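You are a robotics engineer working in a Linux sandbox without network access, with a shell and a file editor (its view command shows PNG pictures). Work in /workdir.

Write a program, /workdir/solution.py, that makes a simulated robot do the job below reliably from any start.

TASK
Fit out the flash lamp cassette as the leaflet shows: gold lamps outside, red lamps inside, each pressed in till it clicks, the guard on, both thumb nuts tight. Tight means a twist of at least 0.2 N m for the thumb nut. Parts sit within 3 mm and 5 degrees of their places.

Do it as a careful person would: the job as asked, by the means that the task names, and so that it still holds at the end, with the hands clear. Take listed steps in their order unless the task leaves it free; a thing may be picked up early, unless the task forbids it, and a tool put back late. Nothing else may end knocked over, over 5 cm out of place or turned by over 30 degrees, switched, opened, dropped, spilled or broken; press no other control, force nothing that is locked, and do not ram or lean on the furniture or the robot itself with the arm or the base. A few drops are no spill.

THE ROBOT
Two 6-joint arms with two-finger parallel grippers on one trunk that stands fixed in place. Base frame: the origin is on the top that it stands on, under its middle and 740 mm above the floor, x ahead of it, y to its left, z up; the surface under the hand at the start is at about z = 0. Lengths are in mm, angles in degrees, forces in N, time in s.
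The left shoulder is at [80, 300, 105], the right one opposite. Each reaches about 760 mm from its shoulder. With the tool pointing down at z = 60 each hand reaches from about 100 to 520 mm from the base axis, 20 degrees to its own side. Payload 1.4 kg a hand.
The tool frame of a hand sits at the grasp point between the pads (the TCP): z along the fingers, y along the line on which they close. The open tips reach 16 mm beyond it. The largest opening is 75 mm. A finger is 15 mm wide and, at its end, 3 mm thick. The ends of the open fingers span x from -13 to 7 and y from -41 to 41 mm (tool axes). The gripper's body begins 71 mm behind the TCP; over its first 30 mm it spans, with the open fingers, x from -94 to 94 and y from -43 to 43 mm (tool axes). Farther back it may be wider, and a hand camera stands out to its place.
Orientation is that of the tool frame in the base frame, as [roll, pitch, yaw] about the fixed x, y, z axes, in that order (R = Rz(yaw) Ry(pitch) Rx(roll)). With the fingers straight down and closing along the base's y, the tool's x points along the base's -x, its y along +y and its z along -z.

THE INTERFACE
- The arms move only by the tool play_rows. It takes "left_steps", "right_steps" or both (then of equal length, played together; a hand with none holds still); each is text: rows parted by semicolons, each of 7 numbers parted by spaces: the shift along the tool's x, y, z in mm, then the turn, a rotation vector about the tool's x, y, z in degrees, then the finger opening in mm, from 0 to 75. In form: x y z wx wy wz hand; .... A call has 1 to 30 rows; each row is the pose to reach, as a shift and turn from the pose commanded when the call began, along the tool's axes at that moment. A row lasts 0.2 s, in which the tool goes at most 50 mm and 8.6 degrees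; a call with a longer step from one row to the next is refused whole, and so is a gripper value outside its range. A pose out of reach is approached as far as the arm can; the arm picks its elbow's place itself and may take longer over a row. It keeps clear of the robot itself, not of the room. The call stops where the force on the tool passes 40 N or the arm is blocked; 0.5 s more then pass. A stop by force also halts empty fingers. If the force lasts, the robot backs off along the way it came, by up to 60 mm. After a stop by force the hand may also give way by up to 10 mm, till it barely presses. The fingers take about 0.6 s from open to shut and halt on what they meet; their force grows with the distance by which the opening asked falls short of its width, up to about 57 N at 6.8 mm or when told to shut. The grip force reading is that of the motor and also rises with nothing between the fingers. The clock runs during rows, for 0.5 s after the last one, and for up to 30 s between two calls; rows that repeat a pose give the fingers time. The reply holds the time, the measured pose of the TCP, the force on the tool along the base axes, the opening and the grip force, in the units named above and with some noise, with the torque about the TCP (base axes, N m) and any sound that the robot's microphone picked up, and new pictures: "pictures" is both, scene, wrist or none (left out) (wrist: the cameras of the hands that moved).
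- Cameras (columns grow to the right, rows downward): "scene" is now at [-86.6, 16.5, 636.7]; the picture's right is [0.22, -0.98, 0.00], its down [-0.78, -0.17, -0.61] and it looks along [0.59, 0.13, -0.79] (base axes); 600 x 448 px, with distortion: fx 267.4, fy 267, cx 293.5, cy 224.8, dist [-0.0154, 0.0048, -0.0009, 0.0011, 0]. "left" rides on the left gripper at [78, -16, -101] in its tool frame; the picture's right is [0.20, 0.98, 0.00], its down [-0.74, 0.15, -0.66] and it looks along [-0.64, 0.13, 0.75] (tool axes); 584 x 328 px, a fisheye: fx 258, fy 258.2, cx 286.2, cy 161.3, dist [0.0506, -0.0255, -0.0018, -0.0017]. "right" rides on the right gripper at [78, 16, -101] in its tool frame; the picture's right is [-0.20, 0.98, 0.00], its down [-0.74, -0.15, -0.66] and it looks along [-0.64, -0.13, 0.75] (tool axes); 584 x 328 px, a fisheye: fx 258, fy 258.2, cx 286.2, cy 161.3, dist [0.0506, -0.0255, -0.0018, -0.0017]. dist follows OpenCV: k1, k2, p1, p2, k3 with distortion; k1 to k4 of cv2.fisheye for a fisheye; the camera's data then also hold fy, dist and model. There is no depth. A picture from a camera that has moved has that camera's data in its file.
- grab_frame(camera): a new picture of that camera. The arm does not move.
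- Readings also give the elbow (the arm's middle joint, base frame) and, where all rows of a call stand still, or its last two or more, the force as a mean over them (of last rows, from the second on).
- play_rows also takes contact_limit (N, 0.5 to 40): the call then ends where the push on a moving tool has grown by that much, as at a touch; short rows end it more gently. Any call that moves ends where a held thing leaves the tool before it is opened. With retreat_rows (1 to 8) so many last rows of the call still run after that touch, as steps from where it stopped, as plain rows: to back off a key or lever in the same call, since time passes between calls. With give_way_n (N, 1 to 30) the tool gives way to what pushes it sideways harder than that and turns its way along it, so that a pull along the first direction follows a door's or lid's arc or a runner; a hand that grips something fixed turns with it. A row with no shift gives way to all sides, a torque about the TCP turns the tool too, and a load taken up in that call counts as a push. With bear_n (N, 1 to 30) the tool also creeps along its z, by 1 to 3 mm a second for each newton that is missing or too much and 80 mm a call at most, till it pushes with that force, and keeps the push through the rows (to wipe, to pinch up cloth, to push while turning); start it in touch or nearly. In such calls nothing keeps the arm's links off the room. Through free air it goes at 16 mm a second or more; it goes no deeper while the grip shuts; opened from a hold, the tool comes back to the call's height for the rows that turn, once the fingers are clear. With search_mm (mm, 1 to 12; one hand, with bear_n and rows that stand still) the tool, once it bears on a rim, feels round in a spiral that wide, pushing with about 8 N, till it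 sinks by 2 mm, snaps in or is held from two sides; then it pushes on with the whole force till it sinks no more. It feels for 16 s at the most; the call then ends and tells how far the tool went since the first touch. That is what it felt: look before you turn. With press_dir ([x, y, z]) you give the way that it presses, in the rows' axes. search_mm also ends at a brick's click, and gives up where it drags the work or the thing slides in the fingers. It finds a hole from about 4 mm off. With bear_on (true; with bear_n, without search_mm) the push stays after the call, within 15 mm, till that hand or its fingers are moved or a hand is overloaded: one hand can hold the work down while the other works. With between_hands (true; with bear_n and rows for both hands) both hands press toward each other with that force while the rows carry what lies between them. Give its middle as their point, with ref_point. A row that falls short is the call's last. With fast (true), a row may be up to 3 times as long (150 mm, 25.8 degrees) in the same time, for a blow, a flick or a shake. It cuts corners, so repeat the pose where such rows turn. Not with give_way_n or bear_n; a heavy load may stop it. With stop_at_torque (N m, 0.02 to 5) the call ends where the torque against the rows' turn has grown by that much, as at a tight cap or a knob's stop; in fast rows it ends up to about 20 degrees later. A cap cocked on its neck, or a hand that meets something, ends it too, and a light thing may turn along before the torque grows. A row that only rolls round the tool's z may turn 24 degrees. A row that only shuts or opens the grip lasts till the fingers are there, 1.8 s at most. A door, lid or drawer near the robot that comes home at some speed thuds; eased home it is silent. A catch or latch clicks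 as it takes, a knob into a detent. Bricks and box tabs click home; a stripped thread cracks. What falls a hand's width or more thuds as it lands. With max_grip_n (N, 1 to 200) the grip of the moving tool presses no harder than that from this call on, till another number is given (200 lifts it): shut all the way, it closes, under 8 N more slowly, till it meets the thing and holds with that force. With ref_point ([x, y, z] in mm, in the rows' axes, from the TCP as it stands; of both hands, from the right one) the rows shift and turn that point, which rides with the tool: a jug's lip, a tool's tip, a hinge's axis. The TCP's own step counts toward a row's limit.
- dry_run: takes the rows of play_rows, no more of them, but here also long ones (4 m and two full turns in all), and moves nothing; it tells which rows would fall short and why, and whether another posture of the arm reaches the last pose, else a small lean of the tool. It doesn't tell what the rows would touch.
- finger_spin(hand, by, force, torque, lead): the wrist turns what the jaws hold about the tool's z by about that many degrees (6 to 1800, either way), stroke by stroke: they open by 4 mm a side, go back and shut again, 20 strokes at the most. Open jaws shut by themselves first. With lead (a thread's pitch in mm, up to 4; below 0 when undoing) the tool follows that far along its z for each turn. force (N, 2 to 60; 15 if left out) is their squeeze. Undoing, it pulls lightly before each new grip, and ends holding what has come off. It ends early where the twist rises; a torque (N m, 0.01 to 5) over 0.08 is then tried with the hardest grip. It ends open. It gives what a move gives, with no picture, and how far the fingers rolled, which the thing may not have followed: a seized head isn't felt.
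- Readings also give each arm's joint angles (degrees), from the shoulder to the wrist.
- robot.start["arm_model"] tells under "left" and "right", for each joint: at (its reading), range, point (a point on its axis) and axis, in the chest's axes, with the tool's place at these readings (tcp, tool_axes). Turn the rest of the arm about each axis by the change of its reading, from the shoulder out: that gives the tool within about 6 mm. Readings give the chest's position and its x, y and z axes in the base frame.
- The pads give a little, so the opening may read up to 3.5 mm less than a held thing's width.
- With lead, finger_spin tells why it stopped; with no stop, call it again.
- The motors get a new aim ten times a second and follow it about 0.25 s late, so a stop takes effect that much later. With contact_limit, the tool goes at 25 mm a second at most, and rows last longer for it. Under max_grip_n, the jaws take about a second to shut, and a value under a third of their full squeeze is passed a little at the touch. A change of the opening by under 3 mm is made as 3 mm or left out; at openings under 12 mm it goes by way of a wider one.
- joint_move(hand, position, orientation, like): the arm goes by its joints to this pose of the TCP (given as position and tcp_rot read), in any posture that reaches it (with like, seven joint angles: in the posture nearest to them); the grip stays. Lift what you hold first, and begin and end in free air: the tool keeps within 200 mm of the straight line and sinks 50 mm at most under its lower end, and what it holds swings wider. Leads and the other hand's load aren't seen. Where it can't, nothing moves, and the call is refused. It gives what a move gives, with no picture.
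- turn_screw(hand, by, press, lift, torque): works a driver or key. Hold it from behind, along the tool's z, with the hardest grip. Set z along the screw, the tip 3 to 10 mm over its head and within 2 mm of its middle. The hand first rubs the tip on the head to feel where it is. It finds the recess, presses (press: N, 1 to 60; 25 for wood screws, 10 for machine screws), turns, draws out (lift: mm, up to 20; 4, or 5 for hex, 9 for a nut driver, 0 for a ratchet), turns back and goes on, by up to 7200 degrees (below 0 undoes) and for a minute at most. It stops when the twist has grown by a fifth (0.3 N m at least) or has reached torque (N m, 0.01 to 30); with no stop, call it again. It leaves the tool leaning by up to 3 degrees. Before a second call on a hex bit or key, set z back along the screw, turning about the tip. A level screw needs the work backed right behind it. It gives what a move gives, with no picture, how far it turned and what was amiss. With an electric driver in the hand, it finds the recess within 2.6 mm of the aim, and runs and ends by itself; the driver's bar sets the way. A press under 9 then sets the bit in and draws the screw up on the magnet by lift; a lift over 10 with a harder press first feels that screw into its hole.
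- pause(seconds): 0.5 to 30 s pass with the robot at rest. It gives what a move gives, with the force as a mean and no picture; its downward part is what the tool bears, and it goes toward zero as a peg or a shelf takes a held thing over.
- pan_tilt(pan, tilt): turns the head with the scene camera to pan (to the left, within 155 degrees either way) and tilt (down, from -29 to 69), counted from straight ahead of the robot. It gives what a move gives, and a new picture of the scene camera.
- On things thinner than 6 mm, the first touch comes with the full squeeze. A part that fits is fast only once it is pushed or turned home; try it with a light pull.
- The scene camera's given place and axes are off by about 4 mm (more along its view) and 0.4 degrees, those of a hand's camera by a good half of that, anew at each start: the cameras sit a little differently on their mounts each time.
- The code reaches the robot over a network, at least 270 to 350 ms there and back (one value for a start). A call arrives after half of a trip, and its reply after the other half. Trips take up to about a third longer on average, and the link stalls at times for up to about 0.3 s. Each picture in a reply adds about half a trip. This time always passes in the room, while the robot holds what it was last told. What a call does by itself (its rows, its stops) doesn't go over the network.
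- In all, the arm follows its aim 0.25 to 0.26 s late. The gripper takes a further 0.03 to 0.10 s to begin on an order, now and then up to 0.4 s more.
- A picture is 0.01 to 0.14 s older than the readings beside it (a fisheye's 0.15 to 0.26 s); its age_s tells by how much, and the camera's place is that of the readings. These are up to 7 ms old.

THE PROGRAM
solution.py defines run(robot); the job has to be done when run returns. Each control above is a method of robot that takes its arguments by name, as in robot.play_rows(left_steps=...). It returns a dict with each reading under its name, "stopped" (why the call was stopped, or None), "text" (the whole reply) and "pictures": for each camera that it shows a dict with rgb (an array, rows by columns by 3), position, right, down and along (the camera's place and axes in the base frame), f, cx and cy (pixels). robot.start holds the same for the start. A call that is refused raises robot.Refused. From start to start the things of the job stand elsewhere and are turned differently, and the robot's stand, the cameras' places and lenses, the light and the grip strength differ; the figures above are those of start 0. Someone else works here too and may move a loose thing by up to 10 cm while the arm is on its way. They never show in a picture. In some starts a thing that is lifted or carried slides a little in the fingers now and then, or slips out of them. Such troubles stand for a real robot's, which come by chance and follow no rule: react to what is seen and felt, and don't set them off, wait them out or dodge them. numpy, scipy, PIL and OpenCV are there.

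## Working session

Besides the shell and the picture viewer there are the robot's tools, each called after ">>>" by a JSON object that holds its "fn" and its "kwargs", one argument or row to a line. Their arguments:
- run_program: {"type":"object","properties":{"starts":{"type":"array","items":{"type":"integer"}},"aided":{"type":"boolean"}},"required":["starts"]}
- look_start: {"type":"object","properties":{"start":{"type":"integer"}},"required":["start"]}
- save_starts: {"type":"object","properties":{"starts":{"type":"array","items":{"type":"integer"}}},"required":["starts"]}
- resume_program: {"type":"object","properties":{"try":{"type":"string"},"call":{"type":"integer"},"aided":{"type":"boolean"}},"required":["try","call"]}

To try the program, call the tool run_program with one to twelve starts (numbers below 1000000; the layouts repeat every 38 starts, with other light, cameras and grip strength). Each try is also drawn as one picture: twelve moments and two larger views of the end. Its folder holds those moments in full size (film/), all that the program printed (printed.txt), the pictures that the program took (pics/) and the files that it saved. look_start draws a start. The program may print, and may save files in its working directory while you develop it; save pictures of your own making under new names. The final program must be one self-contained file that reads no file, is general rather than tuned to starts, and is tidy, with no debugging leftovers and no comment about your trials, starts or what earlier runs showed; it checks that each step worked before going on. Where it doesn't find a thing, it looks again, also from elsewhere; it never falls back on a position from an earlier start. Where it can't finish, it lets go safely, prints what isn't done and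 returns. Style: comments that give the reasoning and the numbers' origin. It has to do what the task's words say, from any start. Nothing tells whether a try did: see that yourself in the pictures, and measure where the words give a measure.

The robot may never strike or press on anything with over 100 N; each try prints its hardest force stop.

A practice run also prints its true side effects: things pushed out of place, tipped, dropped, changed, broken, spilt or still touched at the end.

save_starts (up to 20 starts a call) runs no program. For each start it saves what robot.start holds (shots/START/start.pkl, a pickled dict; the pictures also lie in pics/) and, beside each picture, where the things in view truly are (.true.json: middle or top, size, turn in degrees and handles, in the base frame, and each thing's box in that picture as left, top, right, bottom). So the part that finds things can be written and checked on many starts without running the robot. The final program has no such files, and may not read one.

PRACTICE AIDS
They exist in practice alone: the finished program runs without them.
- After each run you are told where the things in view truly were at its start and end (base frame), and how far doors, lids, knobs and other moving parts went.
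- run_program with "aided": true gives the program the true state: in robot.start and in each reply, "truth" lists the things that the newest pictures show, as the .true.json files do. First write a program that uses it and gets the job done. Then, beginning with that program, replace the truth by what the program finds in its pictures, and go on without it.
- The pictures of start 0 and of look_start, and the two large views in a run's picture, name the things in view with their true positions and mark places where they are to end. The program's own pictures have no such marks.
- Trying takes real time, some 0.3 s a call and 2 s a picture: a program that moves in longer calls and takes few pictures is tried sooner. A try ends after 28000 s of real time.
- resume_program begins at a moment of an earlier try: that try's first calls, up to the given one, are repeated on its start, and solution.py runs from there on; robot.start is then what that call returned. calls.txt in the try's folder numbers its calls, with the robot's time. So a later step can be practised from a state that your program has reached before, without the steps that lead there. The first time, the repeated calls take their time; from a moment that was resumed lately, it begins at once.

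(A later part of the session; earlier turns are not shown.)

```bash
cd /workdir && cat src/h_* src/i_* src/j_*
```

```text
# ---------------------------------------------------------------- the parts and their grips

def grip_poses(spots, yaw, pitch, roll, width, level):
    """Tool poses, in a part's frame, with the spots in the middle of the pads and the shut
    fingers' tips on the table, `level` below. The table thus fixes how deep the grip is."""
    tools = hand_pose(np.zeros(3), yaw, pitch, roll)
    # A finger's middle line starts 0.75 mm off the tool's axis at the tip and slants at 0.44.
    middle_line = carry(tools, np.array([[0.75, 0, TIP], [0.75 - 0.44, 0, TIP - 1]]))
    tip, upward = middle_line[:, 0], middle_line[:, 1] - middle_line[:, 0]
    corners = carry(tools, finger_tips(width))
    depth = (spots[:, 2] + level + corners[..., 2].min(1) - tip[:, 2]) / upward[:, 2]
    return pose(spots - tip - depth[:, None] * upward) @ tools


class Piece(Thing):
    """A thing of the job. Each sort states, in its own frame:

    level: the frame's height when it lies on the table
    extent: half its length and width, and its top
    turns: the turns that leave it looking the same
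    least_score: a search that scores less has found something else
    """
    level, turns = 0.0, pose(rotation=turn(np.outer([0, 180], Z)))

    @property
    def pattern(self):
        return self.kind

    def alike(self, frame):
        """Of the poses that look like this one, the nearest to its own."""
        frames = frame @ self.turns
        return frames[length(gap(self.at(), frames)[:, 3:]).argmin()]


class Cassette(Piece):
    least_score, guard = 0.35, None

    @property
    def pattern(self):
        return "guarded" if self.guard else "cassette"

    def marks(self):
        """What tells its place in a picture: the guard hides most of its edges."""
        return [self, self.guard] if self.guard else [self]

    @property
    def extent(self):
        return 135.0, 104.0, BAR_TOP + STRIP_TOP + NUT_TOP if self.guard else STUD_TOP


class Part(Piece):
    """A piece to be fitted. Each sort also states:

    grips, grip_costs: the ways to hold it, and how much worse each is than the best
    width, opening: of the fingers on it, and round it
    shove: how far it may lie off when the jaws have shut on it, as a shift and a turn
    play: how far it may creep in the jaws from one look to the next
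    slip: how far it may slide in the jaws and still be held
    rim: how high over its place it first touches the cassette
    entered: a height over its place that it gets below only by the right way in
    pins: the points that have to meet the cassette
    """

    def __init__(self, estimate, kind, cassette, place):
        super().__init__(estimate, kind)
        self.cassette, self.place = cassette, pose(place)
        self.done = self.fallen = False

    def seat(self):
        return self.cassette.at() @ self.place

    def off_seat(self):
        """How far each of its pins is from where it belongs, in the seat's axes."""
        return carry(inverse(self.seat()) @ self.at(), self.pins) - self.pins

    def corners(self):
        long, wide, top = self.extent
        return grid((-long, 0, long), (-wide, 0, wide), (-self.level, top))


class Lamp(Part):
    level, extent, least_score = CAP_HALF_HEIGHT, (LAMP_HALF, CAP_HALF_WIDTH, CAP_HALF_HEIGHT), 0.45
    width, opening, rim, entered = 11.0, 30.0, 14.0, 5.5    # 2 on the clips, 8 on the wall behind them
    pins = grid((-98, 98), [0], [0])
    shove, play, slip = np.array([[2, 1, 0.2, 0.2, 0.1, 0.7], [1.5, 0.1, 0.15, 0, 0.2, 0.1], [4, 0.3, 3, 0, 3, 0.5]])
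    # Held off its middle toward the camera, both caps show. The round tube lets the hand lean.
    _back, _pitch, _roll = grid((30, 42, 54, 66), range(-10, 31, 5), range(-24, 25, 6)).T
    grips = grip_poses(np.outer(-_back, X), 0, _pitch, _roll, width, level)
    grip_costs = ((_back - 40) / 35) ** 2 + ((_pitch - 12) / 25) ** 2 + (_roll / 17) ** 2

    @property
    def name(self):
        return self.kind + " lamp"


class Guard(Part):
    name = "guard"
    extent, least_score = (135.0, 98.0, HANDLE_TOP), 0.4
    width, opening, rim, entered = 13.7, 40.0, STUD_TOP - BAR_TOP, 4.0
    pins = grid((-STUD_X, STUD_X), [0], [0])
    shove, play, slip = np.array([[1, 2, 0.2, 0.1, 0.1, 0.7], [0.1, 0.7, 0.2, 0.3, 0.3, 0.1], [0.5, 4, 3, 3, 2, 1]])
    # By the handle, between two wires; at its middle it hangs level.
    _back, _pitch = grid((0, SLOT_PITCH), range(-10, 31, 4)).T
    grips = grip_poses(np.outer(-_back, Y) + 12 * Z, 90, _pitch, 0, width, 0)
    grip_costs = (_back / 35) ** 2 + ((_pitch - 8) / 25) ** 2


class Nut(Part):
    name = "thumb nut"
    extent, least_score = (NUT_RADIUS, NUT_RADIUS, NUT_TOP), 0.8
    width, opening, rim, entered = 25.6, 44.0, 4.0, 2.0
    turns = pose(rotation=turn(np.outer(np.arange(0, -360, -10), Z)))      # clockwise, as it tightens
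    pins = np.zeros((1, 3))
    shove, play, slip = np.array([[2, 1, 0.2, 0, 0, 0], [0.5, 0.1, 0.15, 0.1, 0.2, 0], [4, 0.5, 3, 1, 4, 0]])
    _pitch = np.arange(-30.0, 41, 5)
    grips = grip_poses(np.outer(np.ones(len(_pitch)), 12.5 * Z), 0, _pitch, 0, width, 0)
    grip_costs = (_pitch / 22) ** 2


SORTS = {"red": Lamp, "gold": Lamp, "guard": Guard, "nut": Nut}

# The leaflet's steps in its order, with each part's place in the cassette's frame.
# A nut's place is where it rests on the stud's thread, before it is turned.
STEPS = ([("red", (0, SLOT_PITCH * slot, SEAT_Z)) for slot in (0, -1, 1)]
         + [("gold", (0, SLOT_PITCH * slot, SEAT_Z)) for slot in (-2, 2)]
         + [("guard", (0, 0, BAR_TOP))]
         + [("nut", (STUD_X * end, 0, STUD_TOP - Nut.rim)) for end in ENDS])


# ---------------------------------------------------------------- the bench

Sighting = namedtuple("Sighting", "kind score frame")


def outside(points, frame, extent):
    """How far points are outside an upright box: half its length and width, and its top."""
    local = (points - frame[:3, 3]) @ frame[:3, :3]
    return np.maximum(np.maximum(np.abs(local[..., 0]) - extent[0], np.abs(local[..., 1]) - extent[1]),
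                      local[..., 2] - extent[2])


class Bench:
    """What stands and lies on the table, as far as the pictures have told."""

    LOW, HIGH = np.array([0, -680]), np.array([720, 740])   # all that the arms can reach ahead
    CELL = 5

    def __init__(self, estimate, arms):
        self.cassette, self.arms = Cassette(estimate, "cassette"), arms
        self.leaflet, self.leaflet_score = None, 0.0
        self.loose = []
        self.bare = None

    def on_cassette(self, frame):
        return outside(frame[:3, 3], self.cassette.at(), self.cassette.extent) < 0

    def sight(self, view, camera, kind, count, low=LOW, high=HIGH):
        """The parts of one kind that a picture shows on the table."""
        sort = SORTS[kind]
        return [Sighting(kind, score, frame) for score, frame in search(view, camera, kind, sort.level, low, high, count)
                if score > sort.least_score and not self.on_cassette(frame)]

    def chart(self, view, camera):
        """Note the leaflet's place, and where the table is bare."""
        score, frame = search(view, camera, "leaflet", 0, (480, -450), (720, 450), step=4)[0]
        if score > self.leaflet_score:
            self.leaflet, self.leaflet_score = frame, score
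        xs, ys = (np.arange(low, high, self.CELL) for low, high in zip(self.LOW, self.HIGH))
        self.bare = cv2.blur(view.plan_view(camera, xs, ys, 0, "table"), (3, 3)) > -0.1

    def clearance(self, points):
        """How far points are from the table and all that stands on it."""
        distances = [points[..., 2], outside(points, self.cassette.at(), self.cassette.extent)]
        # The head's pole and the arms' columns, as wide as the controller takes them.
        distances += [length((points - foot)[..., :2]) - 58 for foot in [0, *(arm.foot() for arm in self.arms)]]
        # The leaflet is 420 mm wide and 265 high, and leans back by 28 degrees or more.
        across, front, up = np.moveaxis((points - self.leaflet[:3, 3]) @ self.leaflet[:3, :3], -1, 0)
        distances.append(np.maximum.reduce([np.abs(across) - 220, 0.88 * front + 0.47 * up - 5, up - 265]))
        return np.minimum.reduce(distances)

    def loose_clearance(self, points, but):
        """How far points are from the loose parts, leaving out the one in hand."""
        distance, own = np.full(points.shape[:-1], np.inf), but.at()
        for kind, _, frame in self.loose:
            if kind != but.kind or apart(frame, own) > 25:
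                distance = np.minimum(distance, outside(points, frame, SORTS[kind].extent))
        return distance

    def free_spots(self, part):
        """Poses at which a part can lie with room for the fingers all round it."""
        cells = self.LOW + self.CELL * np.moveaxis(np.indices(self.bare.shape), 0, -1)
        points = np.dstack([cells, np.full(self.bare.shape, 10)])
        bare = self.bare | (outside(points, part.at(), part.extent) < 22)     # 22 takes in its shadow
        bare &= (self.loose_clearance(points, part) > 0) & (self.clearance(points) > 9)
        room = cv2.distanceTransform(bare.astype(np.uint8), cv2.DIST_L2, 3) * self.CELL
        yaws = [0] if part.kind == "nut" else range(0, 180, 15)
        x, y, yaw = grid(range(140, 500, 20), range(-400, 520, 20), yaws).T
        spots = pose(np.column_stack([x, y, np.full_like(x, part.level)]), turn(np.outer(yaw, Z)))
        outline = grid(*[np.linspace(-half, half, int(half / 10) + 2) for half in part.extent[:2]], [0])
        rows, columns = np.moveaxis((carry(spots, outline)[..., :2] - self.LOW) / self.CELL, -1, 0)
        return spots[map_coordinates(room, [rows, columns], order=0).min(1) >= 20]


# ---------------------------------------------------------------- planning

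# A move of one part: the tool is at source @ grip when it takes it and at target @ grip when it
# lets go. The target is the part's seat if `home`, else a stop on the table. `sweep` is the
# angle of one stroke on a nut.
Plan = namedtuple("Plan", "cost arm grip source target home sweep")


class Planner:
    """Chooses arms, grips and ways. Costs are about 0 for the best and 1 for the barely possible."""

    HOVER = 25          # height of the last look before a grip
    RELAY_COST = 1.5    # for laying a part down on the way and taking it anew

    def __init__(self, bench, arms):
        self.bench, self.arms = bench, arms
        self.shunned = []   # (arm, tool pose, cost) for the poses that have failed or been refused

    def strain(self, arm, tools, points, part=None):
        """How awkward tool poses are for an arm: infinite where it cannot take them."""
        room = arm.room(tools)
        wrist = carry(tools, -arm.linkage.hand[None])[..., 0, :]
        # Nearer than about 155 mm to the column's axis, the wrist meets the upper arm.
        room = np.minimum(room, (length((wrist - arm.foot())[..., :2]) - 135) / 5)
        strain, able = np.full(room.shape, np.inf), room > 2
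        corners = carry(tools[able], points)
        clear = self.bench.clearance(corners).min(-1)
        cost = np.where(clear > 3, ramp(room[able], 12, 2) ** 2 + ramp(clear, 25, 3) ** 2, np.inf)
        for other, tool, penalty in self.shunned:
            if other is arm:
                cost[length(carry(tools[able], arm.body) - carry(tool, arm.body)).max(-1) < 22] += penalty
        if part is not None:
            # Sightings may be false or some mm off, so loose parts never rule a pose out.
            corners = np.concatenate([corners, carry(tools[able], finger_tips(part.opening))], 1)
            cost += 2 * ramp(self.bench.loose_clearance(corners, part).min(-1), 12, -5)
        strain[able] = cost
        return strain

    def near(self, arm, tool):
        """The pose nearest to this one that the arm takes with ease: drawn in or out, leaned and turned."""
        place = tool[:3, 3]
        out = unit((place - arm.linkage.foot) * (1, 1, 0))
        draws, leans, yaws = grid(range(-120, 400, 10), range(-20, 50, 4), (-25, -10, 0, 10, 25)).T
        tools = (pose(np.outer(-draws, out)) @ about(place, np.outer(leans, np.cross(out, Z)))
                 @ about(place, np.outer(yaws, Z)) @ tool)
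        cost = np.sqrt(draws ** 2 + 9 * leans ** 2 + 9 * yaws ** 2) + 25 * self.strain(arm, tools, self.carried(arm))
        if np.isinf(cost.min()):
            raise Trouble(f"the {arm.side} arm has no room near a pose that it needs")
        return tools[cost.argmin()]

    @staticmethod
    def carried(arm):
        load = carry(arm.load.local(), arm.load.corners()) if arm.load else np.zeros((0, 3))
        return np.concatenate([arm.body, finger_tips(arm.width), load])

    def route(self, arm, goal):
        """Postures that lead to a goal posture: straight, or drawn in to pass what is in the way."""
        first, last = (np.r_[angles[0], arm.cruise[1:5], angles[5]] for angles in (arm.angles, goal))
        routes, clearances = [[goal], [last, goal], [first, goal], [first, last, goal]], []
        for postures in routes:
            corners = carry(arm.at(angles=arm.joint_path(postures)), self.carried(arm))
            # Loose parts are 20 mm high at the most.
            clear = np.minimum(self.bench.clearance(corners), corners[..., 2] - 20).min(-1)
            if clear.min() > min(18, clear[0], clear[-1]) - 3:
                return postures
            clearances.append(clear.min())
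        return routes[np.argmax(clearances)]

    def holds(self, arm, part, frames, rise):
        """The strain of holding a part at these poses and `rise` above them, by pose, turn and grip."""
        tools = frames[:, None, None] @ part.turns[:, None] @ part.grips
        return np.maximum(self.strain(arm, tools, arm.body, part), self.strain(arm, raised(tools, rise), arm.body))

    def seatings(self, arm, part):
        """The cost of seating a part and the sweep of its strokes, by turn and grip."""
        strain = self.holds(arm, part, part.seat()[None], part.rim + 20)[0]
        if part.kind != "nut":
            return strain, np.zeros(strain.shape)
        # A nut takes six turns, so long strokes are worth a lot. Its `turns` are 10 degrees apart.
        steps = np.arange(5, 20)
        total = np.cumsum([np.roll(strain, -step, 0) for step in range(20)], 0)[steps]
        costs = (total + 19) / steps[:, None, None] - 1
        return costs.min(0), 10.0 * steps[costs.argmin(0)]

    def plan(self, part, relay=True, rather=None):
        """The best next move for a part that lies on the table. `rather` is an arm that is there already."""
        takes = {arm: self.holds(arm, part, part.at()[None], self.HOVER)[0] + 0.5 * (arm is not rather)
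                 for arm in self.arms}
        seatings = {arm: self.seatings(arm, part) for arm in self.arms}
        plans = []
        for arm, (seating, sweeps) in seatings.items():
            costs = takes[arm].min(0) + seating.min(0) + part.grip_costs
            grip = costs.argmin()
            source, target = takes[arm][:, grip].argmin(), seating[:, grip].argmin()
            plans.append(Plan(costs[grip], arm, part.grips[grip], part.at() @ part.turns[source],
                              part.seat() @ part.turns[target], True, sweeps[target, grip]))
        if relay and min(plan.cost for plan in plans) > self.RELAY_COST + 1:
            plans += self.relays(part, takes, seatings)
        return min(plans, key=lambda plan: plan.cost)

    def allowed_plan(self, part, arm):
        """The best plan, now that an arm is over the part. Only the controller knows how far
        it keeps the arms from the robot's body, so it is asked."""
        for _ in range(25):
            plan = self.plan(part, rather=arm)
            if plan.arm is not arm or np.isinf(plan.cost):
                return plan
            stroke = part.turns[np.linspace(0, plan.sweep / 10, 1 + int(plan.sweep / 20)).astype(int)]
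            if self.allows(arm, [plan.source @ plan.grip]) and self.allows(arm, plan.target @ stroke @ plan.grip):
                return plan
        return plan._replace(cost=np.inf)

    def allows(self, arm, tools):
        """Whether the arm would come down to the first pose and go on to the others. If not,
        the pose at fault is shunned."""
        tools = [raised(tools[0], self.HOVER), *tools]
        way = arm.linkage.forward(arm.joint_path(self.route(arm, arm.angles_for(tools[0])))[4:-1:5])
        row = arm.first_short([*way, *map(arm.aim, tools)])
        if row is not None:
            self.shunned.append((arm, tools[max(row - len(way), 0)], np.inf))
            log('  refused row', row, 'of', len(way), '+', len(tools), tools[0][:3, 3])  # DEV
        return row is None

    def relays(self, part, takes, seatings):
        """For each arm, the best move to a stop on the table from which one of them can seat the part."""
        spots = self.bench.free_spots(part)
        spots = spots[::len(spots) // 120 + 1]      # that many are choice enough
        if not len(spots):
            return []
        stops = {arm: self.holds(arm, part, spots, self.HOVER) for arm in self.arms}
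        onward = np.min([(stops[arm].min(1) + seatings[arm][0].min(0) + part.grip_costs).min(1)
                         for arm in self.arms], 0)
        onward += (apart(spots, part.at()) + apart(spots, part.seat())) / 2000
        plans = []
        for arm in self.arms:
            # Laying a part down takes no exact grip, so the grip counts half.
            costs = takes[arm].min(0) + stops[arm].min(1) + part.grip_costs / 2 + onward[:, None] + self.RELAY_COST
            spot, grip = np.unravel_index(costs.argmin(), costs.shape)
            source, target = takes[arm][:, grip].argmin(), stops[arm][spot, :, grip].argmin()
            plans.append(Plan(costs[spot, grip], arm, part.grips[grip], part.at() @ part.turns[source],
                              spots[spot] @ part.turns[target], False, 0))
        return plans
```

```bash
cd /workdir && cat src/k_*; cat dev/devtools.py
```

```text
# ---------------------------------------------------------------- the job

SEEN_FROM_AFAR = np.array([8, 8, 0.3, 0.1, 0.1, 3])     # the scene camera's errors; the table fixes the rest
MOVED = np.array([60, 60, 0, 0, 0, 25])                 # someone may move a thing by up to 10 cm


class Job:
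    CARRY = 85      # height of a carried part: just over the cassette, so that it cannot fall far
    SINK = 4        # a command this far beyond a touch pushes with 1 to 2 N (the arm gives 2.5 mm per N)

    def __init__(self, robot):
        self.robot, self.estimate = robot, Filter()
        self.arms = [Arm(robot, side, self.estimate) for side in ("left", "right")]
        self.bench = Bench(self.estimate, self.arms)
        self.planner, self.cassette = Planner(self.bench, self.arms), self.bench.cassette
        self.parts = [SORTS[kind](self.estimate, kind, self.cassette, place) for kind, place in STEPS]

    # ---- moving

    def travel(self, arm, tool, **options):
        arm.swing(self.planner.route(arm, arm.angles_for(tool)), **options)

    def cruise(self, arm, outward=55, roll=0, **options):
        """Draw an arm in and turn it outward: out of the other's way and the scene camera's view."""
        goal = arm.cruise + arm.linkage.senses * [outward * np.sign(arm.linkage.foot[1]), 0, 0, 0, 0, roll]
        if options or np.abs(goal - arm.angles).max() > 5:
            arm.swing(self.planner.route(arm, goal), **options)

    def make_way(self, worker=None):
        for arm in self.arms:
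            if arm is not worker:
                self.cruise(arm)

    def rise(self, arm, **options):
        """Go straight up out of touch, then on to where the arm can travel."""
        steps = np.linspace(0, Planner.HOVER, 6)
        arm.slide(raised(arm.at(), steps[arm.room(raised(arm.at(), steps)) > 0].max(initial=0)))
        lowest = carry(arm.at(), self.planner.carried(arm))[:, 2].min()
        arm.slide(self.planner.near(arm, raised(arm.at(), max(self.CARRY - 10 - lowest, 0))), 1.0, **options)

    # ---- looking

    def scenery(self):
        return [self.cassette] + [part for part in self.parts if part.holder]

    def see(self, arm, things, least=0.5):
        """Fit things near their estimated poses in the hand's picture, and give those of which
        the `least` share of the outline fitted. Only they are learned from."""
        view, good = arm.picture(), things
        while good:
            fit = fit_outlines(self.estimate, view, good, things + self.scenery())
            if min(fit.shares.values()) >= least:
                self.estimate.x, self.estimate.cov = fit.x, fit.cov
                break
            good = [thing for thing in good if fit.shares[thing] >= least]
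        keep(self, arm, view, things, 'see')  # DEV
        return good

    def find(self, arm, piece, guesses=0, least=0.6):
        """Search the hand's picture for a piece within 12 cm of its last place, and fit it.
        While the arm's errors are unknown, search under several guesses of them."""
        view, last, hints = arm.picture(), piece.at(), []
        for x in self.estimate.guesses(guesses):
            camera = view.camera(x)
            for score, frame in search(view, camera, piece.pattern, piece.level, last[:2, 3] - 120, last[:2, 3] + 120, 2):
                if score > piece.least_score and (piece is self.cassette or not self.bench.on_cassette(frame)):
                    hints.append((score, inverse(camera) @ piece.alike(frame)))
        hints.sort(key=lambda hint: -hint[0])
        fits = [fit_outlines(self.estimate, view, [piece], self.scenery(), hint) for _, hint in hints[:8]]
        log('find', piece.kind, ' '.join('%.2f:%.2f' % (h[0], f.shares[piece]) for h, f in zip(hints, fits)))  # DEV
        fits = [fit for fit in fits if fit.shares[piece] >= least]
        if fits:
            # Of like parts, the one nearest to the last place is meant.
            best = max(fits, key=lambda fit: fit.shares[piece] - apart(piece.at(fit.x), last) / 400)
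            self.estimate.x, self.estimate.cov = best.x, best.cov
            mark(view, piece, self.scenery())  # DEV
        keep(self, arm, view, [piece], 'find')  # DEV
        return bool(fits)

    def take_stock(self, picture):
        """Note from a picture of the scene camera what is where."""
        axes = np.array([picture["right"], picture["down"], picture["along"]]).T
        camera = pose(picture["position"], Rotation.from_matrix(axes).as_matrix())
        view = View(picture, lambda state: camera, None)
        self.bench.chart(view, camera)
        score, frame = search(view, camera, self.cassette.pattern, 0, (120, -400), (600, 450))[0]
        log('stock: cassette %.2f' % score, frame[:2, 3], 'leaflet %.2f' % self.bench.leaflet_score, self.bench.leaflet[:2, 3])  # DEV
        if self.cassette.frame is None:
            self.cassette.put(frame, SEEN_FROM_AFAR)
        elif score > 0.7 and length(gap(self.cassette.at(), self.cassette.alike(frame)) / SEEN_FROM_AFAR.clip(3)) > 3:
            self.cassette.put(self.cassette.alike(frame), SEEN_FROM_AFAR)
        kinds = [part.kind for part in self.parts if not part.done]
        self.bench.loose = [sighting for kind in set(kinds)
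                            for sighting in self.bench.sight(view, camera, kind, kinds.count(kind) + 1)]
        log('  ', ' '.join('%s %.2f %d,%d' % (kind, score, *frame[:2, 3]) for kind, score, frame in sorted(self.bench.loose, key=lambda s: s.kind)))  # DEV

    def looks(self, part):
        """Sightings of such a part, from one look after another, ever more thorough."""
        kind = part.kind
        if part.fallen:
            part.fallen, last = False, part.at()
            yield [Sighting(kind, 1, flat_pose(*last[:2, 3], part.level, heading(last[:3, 0])))]
        pan, tilt = self.robot.start["head pan, tilt"]
        for aside, outward in ((0, 55), (35, 105), (-35, 105)):
            for arm in self.arms:
                self.cruise(arm, outward if aside * arm.linkage.foot[1] > 0 else 55)
            self.take_stock(self.robot.pan_tilt(pan=pan + aside, tilt=tilt)["pictures"]["scene"])
            yield [sighting for sighting in self.bench.loose if sighting.kind == kind]
        # Only a hand's camera can see behind the arms' columns.
        for arm, outward, roll in itertools.product(self.arms, (60, -20), (-100, 100, 0)):
            self.make_way(arm)
            self.cruise(arm, outward, roll, opening=75, look=True)
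            view = arm.picture()
            camera = view.camera(self.estimate.x)
            keep(self, arm, view, [], 'sweep')  # DEV
            yield self.bench.sight(view, camera, kind, 2, camera[:2, 3] - 330, camera[:2, 3] + 330)

    def calibrate(self, arm):
        """Learn an arm's errors from three unlike views of the cassette that bear each other out."""
        self.make_way(arm)
        before, fitted = (self.estimate.x.copy(), self.estimate.cov.copy()), 0
        for aside, pitch, height, back in 2 * ((0, 10, 200, 140), (-50, 5, 150, 120), (50, 5, 130, 110),
                                               (20, 15, 230, 180), (-20, 0, 170, 110)):
            middle = self.cassette.at()[:3, 3]
            yaw = heading(middle - arm.linkage.foot) + aside
            tool = hand_pose(middle + turn(Z * yaw) @ (-back, 0, height), yaw, pitch)
            self.travel(arm, self.planner.near(arm, tool), settle=True, look=True, may_stop=True)
            # A true fit of the bare cassette mostly takes in over 0.8 of its outline. A false one
            # may reach 0.7, but the next view does not bear it out.
            if fitted and self.see(arm, [self.cassette], least=0.6):
                fitted += 1
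            else:
                self.estimate.x, self.estimate.cov = (part.copy() for part in before)
                note_op('restore', before)  # DEV
                fitted = int(self.find(arm, self.cassette, guesses=15, least=0.7))
            if fitted == 3:
                return
        raise Trouble(f"the {arm.side} hand's camera does not make out the cassette")

    def prepare(self):
        self.take_stock(self.robot.start["pictures"]["scene"])
        for arm in self.arms:
            self.see(arm, arm.fingers)      # tells how the camera sits on its mount
        for arm in self.arms:
            self.calibrate(arm)
            log('offsets', self.estimate.x[arm.offsets], 'stand', self.estimate.x[arm.stand], 'mount', self.estimate.x[arm.mount])  # DEV

    # ---- picking up and laying down

    def fetch(self, part):
        """Find a part of this one's kind and pick it up. Gives the plan for it."""
        def effort(sighting):
            part.put(sighting.frame, SEEN_FROM_AFAR)
            return min(self.planner.plan(part, relay=False).cost, 4) - 4 * sighting.score

        tried = []
        for sightings in self.looks(part):
            for sighting in sorted(sightings, key=effort):
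                if all(apart(sighting.frame, frame) > 20 for frame in tried):
                    tried.append(sighting.frame)
                    part.put(sighting.frame, SEEN_FROM_AFAR)
                    if plan := self.pick(part):
                        return plan
        raise Trouble(f"no {part.name} was found within reach")

    def pick(self, part):
        """Look at a sighted part from close by and grip it. Gives None if it is not to be had."""
        plan = self.planner.plan(part)
        for _ in range(5):
            if np.isinf(plan.cost):
                break
            arm = plan.arm
            self.make_way(arm)
            lookout = raised(plan.source @ plan.grip, 90) @ pose(40 * X)
            self.travel(arm, self.planner.near(arm, lookout), opening=75, look=True, may_stop=True)
            part.doubt(MOVED)
            if not self.find(arm, part):
                break
            plan = self.planner.allowed_plan(part, arm)
            logplan(part, plan)  # DEV
            if plan.arm is arm and np.isfinite(plan.cost):
                if self.grip(part, plan):
                    return plan
                self.rise(arm)
        return None

    def grip(self, part, plan):
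        """Close in on a part that has just been found, and tell whether it is in the jaws."""
        arm = plan.arm
        part.put(plan.source, SEEN_FROM_AFAR.clip(0, 3))
        if plan.home:
            part.place = inverse(self.cassette.at()) @ plan.target
        self.travel(arm, raised(plan.source @ plan.grip, Planner.HOVER), opening=part.opening, settle=True, look=True)
        if not self.see(arm, [part]):
            return False
        arm.slide(raised(part.at() @ plan.grip, -self.SINK), settle=True, free=False)
        arm.stay(opening=0, look=True)
        if abs(arm.width - part.width) > 2.5:
            arm.stay(opening=part.opening)
            return False
        # One camera tells depth poorly. So the part is measured in the jaws while it still lies
        # on the table, on which the fingers rest too, unless they are found well above it.
        log('  tips at %.1f' % arm.tips_height())  # DEV
        if arm.tips_height() < 3.5:
            self.estimate.learn(arm.tips_height, 0.3)
        held = arm.at() @ inverse(plan.grip)
        part.put(flat_pose(*held[:2, 3], part.level, heading(held[:3, 0])), part.shove)
        self.see(arm, [part], least=0.4)
        part.put(inverse(arm.at()) @ part.at(), part.play, arm, pivot=plan.grip[:3, 3] * (1, 1, 0))
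        arm.load, arm.taken_at = part, arm.at()
        return True

    def held_fast(self, arm):
        """Whether the part in the jaws withstands a light pull: 3 to 4 N, too little to tip the cassette."""
        touch, height = arm.read, arm.read[2, 3]
        arm.slide(raised(arm.at(), 10), free=False)
        if arm.read[2, 3] - height > 4:
            return False
        arm.play([touch] * 3, free=False)
        return True

    def let_go(self, arm, part):
        arm.load = None
        arm.stay(opening=part.opening)
        self.rise(arm)

    def lay_down(self, part, arm, tool):
        """Lay a held part on the table, with the tool at this pose."""
        self.travel(arm, self.planner.near(arm, raised(tool, self.CARRY - part.level)))
        self.travel(arm, raised(tool, Planner.HOVER))
        arm.slide(raised(tool, -self.SINK), free=False)
        part.put(tool @ part.local(), SEEN_FROM_AFAR)
        self.let_go(arm, part)

    # ---- fitting

    def watch(self, arm, part):
        """Measure a held part against the cassette. Either may have shifted since the last look."""
        marks = self.cassette.marks()
        part.doubt(part.play)
        self.cassette.doubt([0.2, 0.2, 0, 0, 0, 0.05])
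        good = self.see(arm, marks + [part], least=0.45)
        if part not in good:
            part.doubt(part.slip)
            if not self.see(arm, [part], least=0.4):
                raise Trouble(f"the {part.name} is not where it should be in the jaws")
        if not set(marks) & set(good):
            self.cassette.doubt(MOVED)
            if not self.find(arm, self.cassette):
                raise Trouble("the cassette is not where it was")

    def hold_over(self, part, arm, offset):
        """Move a held part to an offset from its seat, and give how far its pins then are from their aims."""
        arm.slide(pose(offset) @ part.seat() @ inverse(part.local()), settle=True, look=True)
        self.watch(arm, part)
        log('over', offset, part.off_seat().ravel(), 'in hand', gap(inverse(self.dev_grip), part.local()))  # DEV
        return carry(part.at(), part.pins) - carry(pose(offset) @ part.seat(), part.pins)

    def lead_in(self, part, arm):
        """Steer a held part over its seat and let it down into the clips or onto the studs."""
        over = raised(part.seat(), self.CARRY - part.place[2, 3]) @ inverse(part.local())
        self.travel(arm, self.planner.near(arm, over), look=True)
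        self.watch(arm, part)
        # What error is left lies along the line of sight, so further tries are aimed off along it.
        for nearer in (0, 2, -2, 4):
            aside = nearer * unit(arm.at()[:3, 0] * (1, 1, 0))
            self.hold_over(part, arm, aside + (part.rim + 12) * Z)
            for _ in range(4):
                if length(self.hold_over(part, arm, aside + (part.rim + 4) * Z)[:, :2]).max() < 0.8:
                    break
            arm.slide(pose(aside - self.SINK / 2 * Z) @ part.seat() @ inverse(part.local()),
                      speed=0.25, settle=True, free=False)
            touch = arm.command
            arm.push(touch, 0, 4, look=True)    # enough to bring both its ends down
            part.doubt(part.slip * (0, 0, 0, 0.3, 0.3, 0))      # this may tilt it in the jaws
            self.watch(arm, part)
            log('over', aside - 2 * Z, part.off_seat().ravel(), 'in hand', gap(inverse(self.dev_grip), part.local()))  # DEV
            arm.push(touch, 4, 0)
            if arm.clicks or part.off_seat()[:, 2].max() < part.entered:
                return
        raise Trouble(f"the {part.name} stays up on the rim of its place")

    def click_in(self, lamp, arm):
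        """Press harder and harder until the clips are heard to take the lamp."""
        touch, force = arm.command, 0
        for harder in range(9, 37, 3):
            if arm.clicks:
                break
            if arm.push(touch, force, harder, may_stop=True)["stopped"]:
                force = 0       # a stop unwinds the arm
                break
            force = harder
        arm.push(touch, force, 0)       # or the hand would dive as the fingers open
        log('clicked', arm.clicks, 'at', force)  # DEV
        if not arm.clicks and not self.held_fast(arm):
            raise Trouble(f"the {lamp.name} has not clicked in")

    def screw_down(self, nut, arm, plan):
        """Turn a nut clockwise, stroke by stroke, until it is tight."""
        def tool(angle):
            return about(nut.seat()[:3, 3], -Z * angle) @ nut.seat() @ grip

        def arc(start, end):
            return [arm.aim(tool(angle)) for angle in np.linspace(start, end, int(abs(end - start) / 20) + 2)[1:]]

        grip = raised(inverse(nut.local()), -self.SINK)     # a light push starts the thread
        frictions, twists, probes = [], [0], 0
        for _ in range(int(3600 / plan.sweep)):     # the thread has a little over six turns
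            angle = 0
            while angle < plan.sweep - 5:
                if probes:
                    angle += 5
                    arm.play([arm.command] + [arm.aim(tool(angle))] * 3, opening=0, free=False)
                    twists.append(arm.twist() - np.median(frictions or 0.1))
                    log('probe', angle, 'twist %.2f' % twists[-1])  # DEV
                    if min(twists[-2:]) > 0.3:      # 0.2 is asked for, and a reading is good to 0.05
                        return
                    probes = 5 if twists[-1] > 0.1 else probes - 1
                elif arm.arrive([arm.command] + arc(angle, plan.sweep), opening=0, free=False,
                                fast=True, stop_at_torque=0.15, may_stop=True)["stopped"]:
                    angle, probes = (heading(tool(0)[:3, 1]) - heading(arm.at()[:3, 1]) + 20) % 360 - 20, 5
                else:
                    angle = plan.sweep
                    frictions.append(arm.twist())
                    log('friction %.2f' % frictions[-1])  # DEV
                if abs(arm.width - nut.width) > 2.5:
                    raise Trouble("the thumb nut is not between the fingers")
            arm.load = None
            nut.put(nut.place, [0.3, 0.3, 2, 0, 0, 0], self.cassette)
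            grip = raised(plan.grip, -1.5)      # the tips stay 4.5 mm over the guard
            arm.arrive([arm.command] + arc(angle, 0), opening=nut.opening, fast=True, settle=True, look=True)
            self.see(arm, self.cassette.marks() + [nut])
        raise Trouble("the thumb nut turns without getting tight")

    def seat(self, part, plan):
        arm = plan.arm
        self.dev_grip = plan.grip  # DEV
        arm.clicks = 0
        self.lead_in(part, arm)
        if part.kind == "nut":
            self.screw_down(part, arm, plan)
            part.place = raised(part.place, BAR_TOP + STRIP_TOP - part.place[2, 3])
        elif part.kind == "guard":
            self.cassette.guard = part
        else:
            self.click_in(part, arm)
        part.put(part.place, [0.7, 0.7, 0.2, 0.1, 0.1, 0.3], self.cassette)
        part.done = True
        self.let_go(arm, part)

    def fit(self, part):
        """Fit one part, by way of the table if no single grip will do. After a mishap, begin anew."""
        for _ in range(8):
            plan = None
            try:
                self.back_out(part)
                plan = self.fetch(part)
                self.rise(plan.arm)
                if plan.home:
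                    return self.seat(part, plan)
                self.lay_down(part, plan.arm, plan.target @ plan.grip)
            except (Trouble, self.robot.Refused) as trouble:
                print(f"Trying again: {trouble}.")
                log('TROUBLE', trouble)  # DEV
                if plan:
                    self.planner.shunned.append((plan.arm, plan.source @ plan.grip, 0.5))
        raise Trouble(f"the {part.name} could not be fitted")

    def back_out(self, part):
        """Get the hands clear. If one of them still holds the part, it lays it back where it lay."""
        for arm in self.arms:
            if arm.load and not self.held_fast(arm):
                self.rise(arm)
                self.lay_down(part, arm, arm.taken_at)
            elif arm.load or arm.tips_height() < self.CARRY - 20:
                self.let_go(arm, part)


def run(robot):
    robot = Rec(robot)  # DEV
    job = Job(robot)
    part = job.parts[0]
    try:
        job.prepare()
        for part in job.parts:
            job.fit(part)
            log('DONE', part.name)  # DEV
        print("The cassette is fitted out.")
    except (Trouble, robot.Refused) as trouble:
        print(f"Stopped: {trouble}. Not fitted: {', '.join(part.name for part in job.parts if not part.done)}.")
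        log('STOPPED', trouble)  # DEV
    try:
        job.back_out(part)
        job.make_way()
    except (Trouble, robot.Refused) as trouble:
        print(f"The hands could not be drawn back: {trouble}.")


import pickle, time, os
np.set_printoptions(precision=1, suppress=True, linewidth=220)
_LOG = open('log.txt', 'w', buffering=1); _N = [0]
NAMES = {'red': 'quartz lamp', 'gold': 'quartz lamp', 'guard': 'lamp guard', 'nut': 'thumb nut', 'cassette': 'lamp cassette'}
def log(*a): print(*a, file=_LOG)
def trace(arm, n, options):
    s = arm.side; T = arm.at(); reply = arm.reply
    opts = {k: v for k, v in options.items() if not k.endswith('_steps') and k != 'press_dir'}
    log('  [%6.1f] %s %2d' % (reply['time'], s[0], n), T[:3, 3], 'F', np.array(reply.get(s + '_mean force', reply[s + '_force'])), 'w %.1f g %.0f tw %.2f' % (arm.width, reply[s + '_grasp_force'], arm.twist()), opts or '', (reply['stopped'] or '')[:90], reply.get('heard') or '', reply['text'].partition('as far as the arm can:')[2].split('\n')[0][:110])
def logplan(part, plan):
    g = np.where((part.grips == plan.grip).all((1, 2)))[0][0]
    log('PLAN', part.kind, plan.arm.side, 'home' if plan.home else 'RELAY', 'cost %.1f' % plan.cost, {k: float(getattr(part, k)[g]) for k in ('_pitch', '_roll', '_back') if hasattr(part, k)}, plan.source[:2, 3], '->', plan.target[:2, 3], plan.sweep)
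def true_things(reply, name):
    T = reply.get('truth')
    T = T['things'] if isinstance(T, dict) and 'things' in T else T
    if isinstance(T, dict): T = [t for v in T.values() for t in (v['things'] if isinstance(v, dict) else v)]
    return [t for t in (T or []) if t['name'] == name]
def keep(job, arm, view, things, tag=''):
    im = cv2.resize((255 * (view.rgb[:, :, ::-1] / 255) ** .75).astype(np.uint8), None, fx=2, fy=2, interpolation=cv2.INTER_CUBIC)
    for t in things:
        if not hasattr(t, 'seen'): continue
        spots, across, colours, distance, found, _, share = t.seen
        for s, d, f in zip(spots, distance, found):
            cv2.circle(im, tuple((((s + .5) * 2 - .5) * 16).round().astype(int)), 14, (0, 255, 0) if f and abs(d) < 1.2 else (0, 0, 255), -1, cv2.LINE_AA, 4)
    text = '%03d %s ' % (_N[0], tag) + ' '.join('%s %.2f/%d' % (t.kind[:4], t.seen[-1], len(t.seen[0])) for t in things if hasattr(t, 'seen'))
    cv2.putText(im, text, (5, im.shape[0] - 10), 0, .8, (0, 255, 255), 2)
    cv2.imwrite('k%03d.jpg' % _N[0], im, [cv2.IMWRITE_JPEG_QUALITY, 80]); _N[0] += 1
    errs = []
    C = true_things(arm.reply, 'lamp cassette') or true_things(job.robot.start, 'lamp cassette')
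    for t in things:
        L = true_things(arm.reply, NAMES.get(t.kind))
        if L:
            mid = carry(t.at(), np.array([[0, 0, {'cassette': 27, 'guard': 10, 'nut': 9}.get(t.kind, 0)]]))[0]
            u = min(L, key=lambda u: length(np.array(u['centre']) - mid)); c = np.array(u['centre'])
            if t.kind == 'cassette' or not t.holder: errs.append('%s %s/%d/%d err %s' % (t.kind[:4], c.astype(int), u['yaw'], u['tilt'], mid - c) if len(things) == 1 else '')
            else:
                ce = job.cassette.at(); ct = job.cassette.alike(flat_pose(*C[0]['centre'][:2], 0, C[0]['yaw'])); a, b = carry(inverse(ce), mid[None])[0], carry(inverse(ct), c[None])[0]
                errs.append('%s in cass %s tilt %d err %s' % (t.kind[:4], b, u['tilt'], a - b))
    log('  pic', text, '|', ' '.join(errs))
    for t in things:
        if hasattr(t, 'seen'): del t.seen
def mark(view, piece, scenery): fit_outlines(piece.estimate, view, [piece], scenery)
_OPS = open('ops.pkl', 'wb'); _DEPTH = [0]; _THINGS = []
def _enc(v):
    if isinstance(v, Thing): return ('thing', v.block.start)
    if isinstance(v, ArmErrors): return ('arm', v.side)
    if callable(v) and hasattr(v, '__self__'): return ('tips', v.__self__.side)
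    if isinstance(v, list): return [_enc(u) for u in v]
    if isinstance(v, dict) and 'time' in v: return ('reply', v['time'])
    return None if isinstance(v, (Job, Filter)) else v
def note_op(name, *a, **k): pickle.dump((name, [_enc(v) for v in a], k), _OPS); _OPS.flush()
def _wrap(cls, name):
    f = getattr(cls, name)
    def g(*a, **k):
        if not _DEPTH[0]: note_op(cls.__name__ + '.' + name, *a, **k)
        _DEPTH[0] += 1
        try: return f(*a, **k)
        finally: _DEPTH[0] -= 1
    setattr(cls, name, g)
for _c, _n in ((Job, '__init__'), (ArmErrors, 'note'), (Filter, 'loosen'), (Filter, 'learn'), (Thing, 'put'), (Thing, 'doubt'), (Job, 'see'), (Job, 'find')):
    if _n == '__init__':
        _init = Job.__init__
        def _quiet(s, r): _DEPTH[0] += 1; _init(s, r); _DEPTH[0] -= 1
        Job.__init__ = _quiet
    else: _wrap(_c, _n)
class Rec:
    """Records all replies; after resume_program it first replays those of the try named in REPLAY."""
    def __init__(s, robot):
        s.r, s.Refused, s.start, s.old = robot, robot.Refused, robot.start, []
        s.out = open('rec.pkl', 'wb')
        if robot.start['time'] > 0.5:
            f = open(REPLAY, 'rb'); s.start = pickle.load(f)[1]
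            while True:
                try: rec = pickle.load(f)
                except EOFError: break
                if rec[1].get('time', 0) > robot.start['time'] + .05: break
                s.old.append(rec)
            log('replaying', len(s.old))
        pickle.dump(('start', s.start), s.out)
    def __getattr__(s, name):
        def call(**k):
            if s.old:
                n, reply = s.old.pop(0)[:2]
                if n != name: log('REPLAY MISMATCH', n, name)
                if not s.old: log('--- live from here')
            else: reply = getattr(s.r, name)(**k)
            pickle.dump((name, dict(reply), k), s.out); s.out.flush(); return reply
        return call
```

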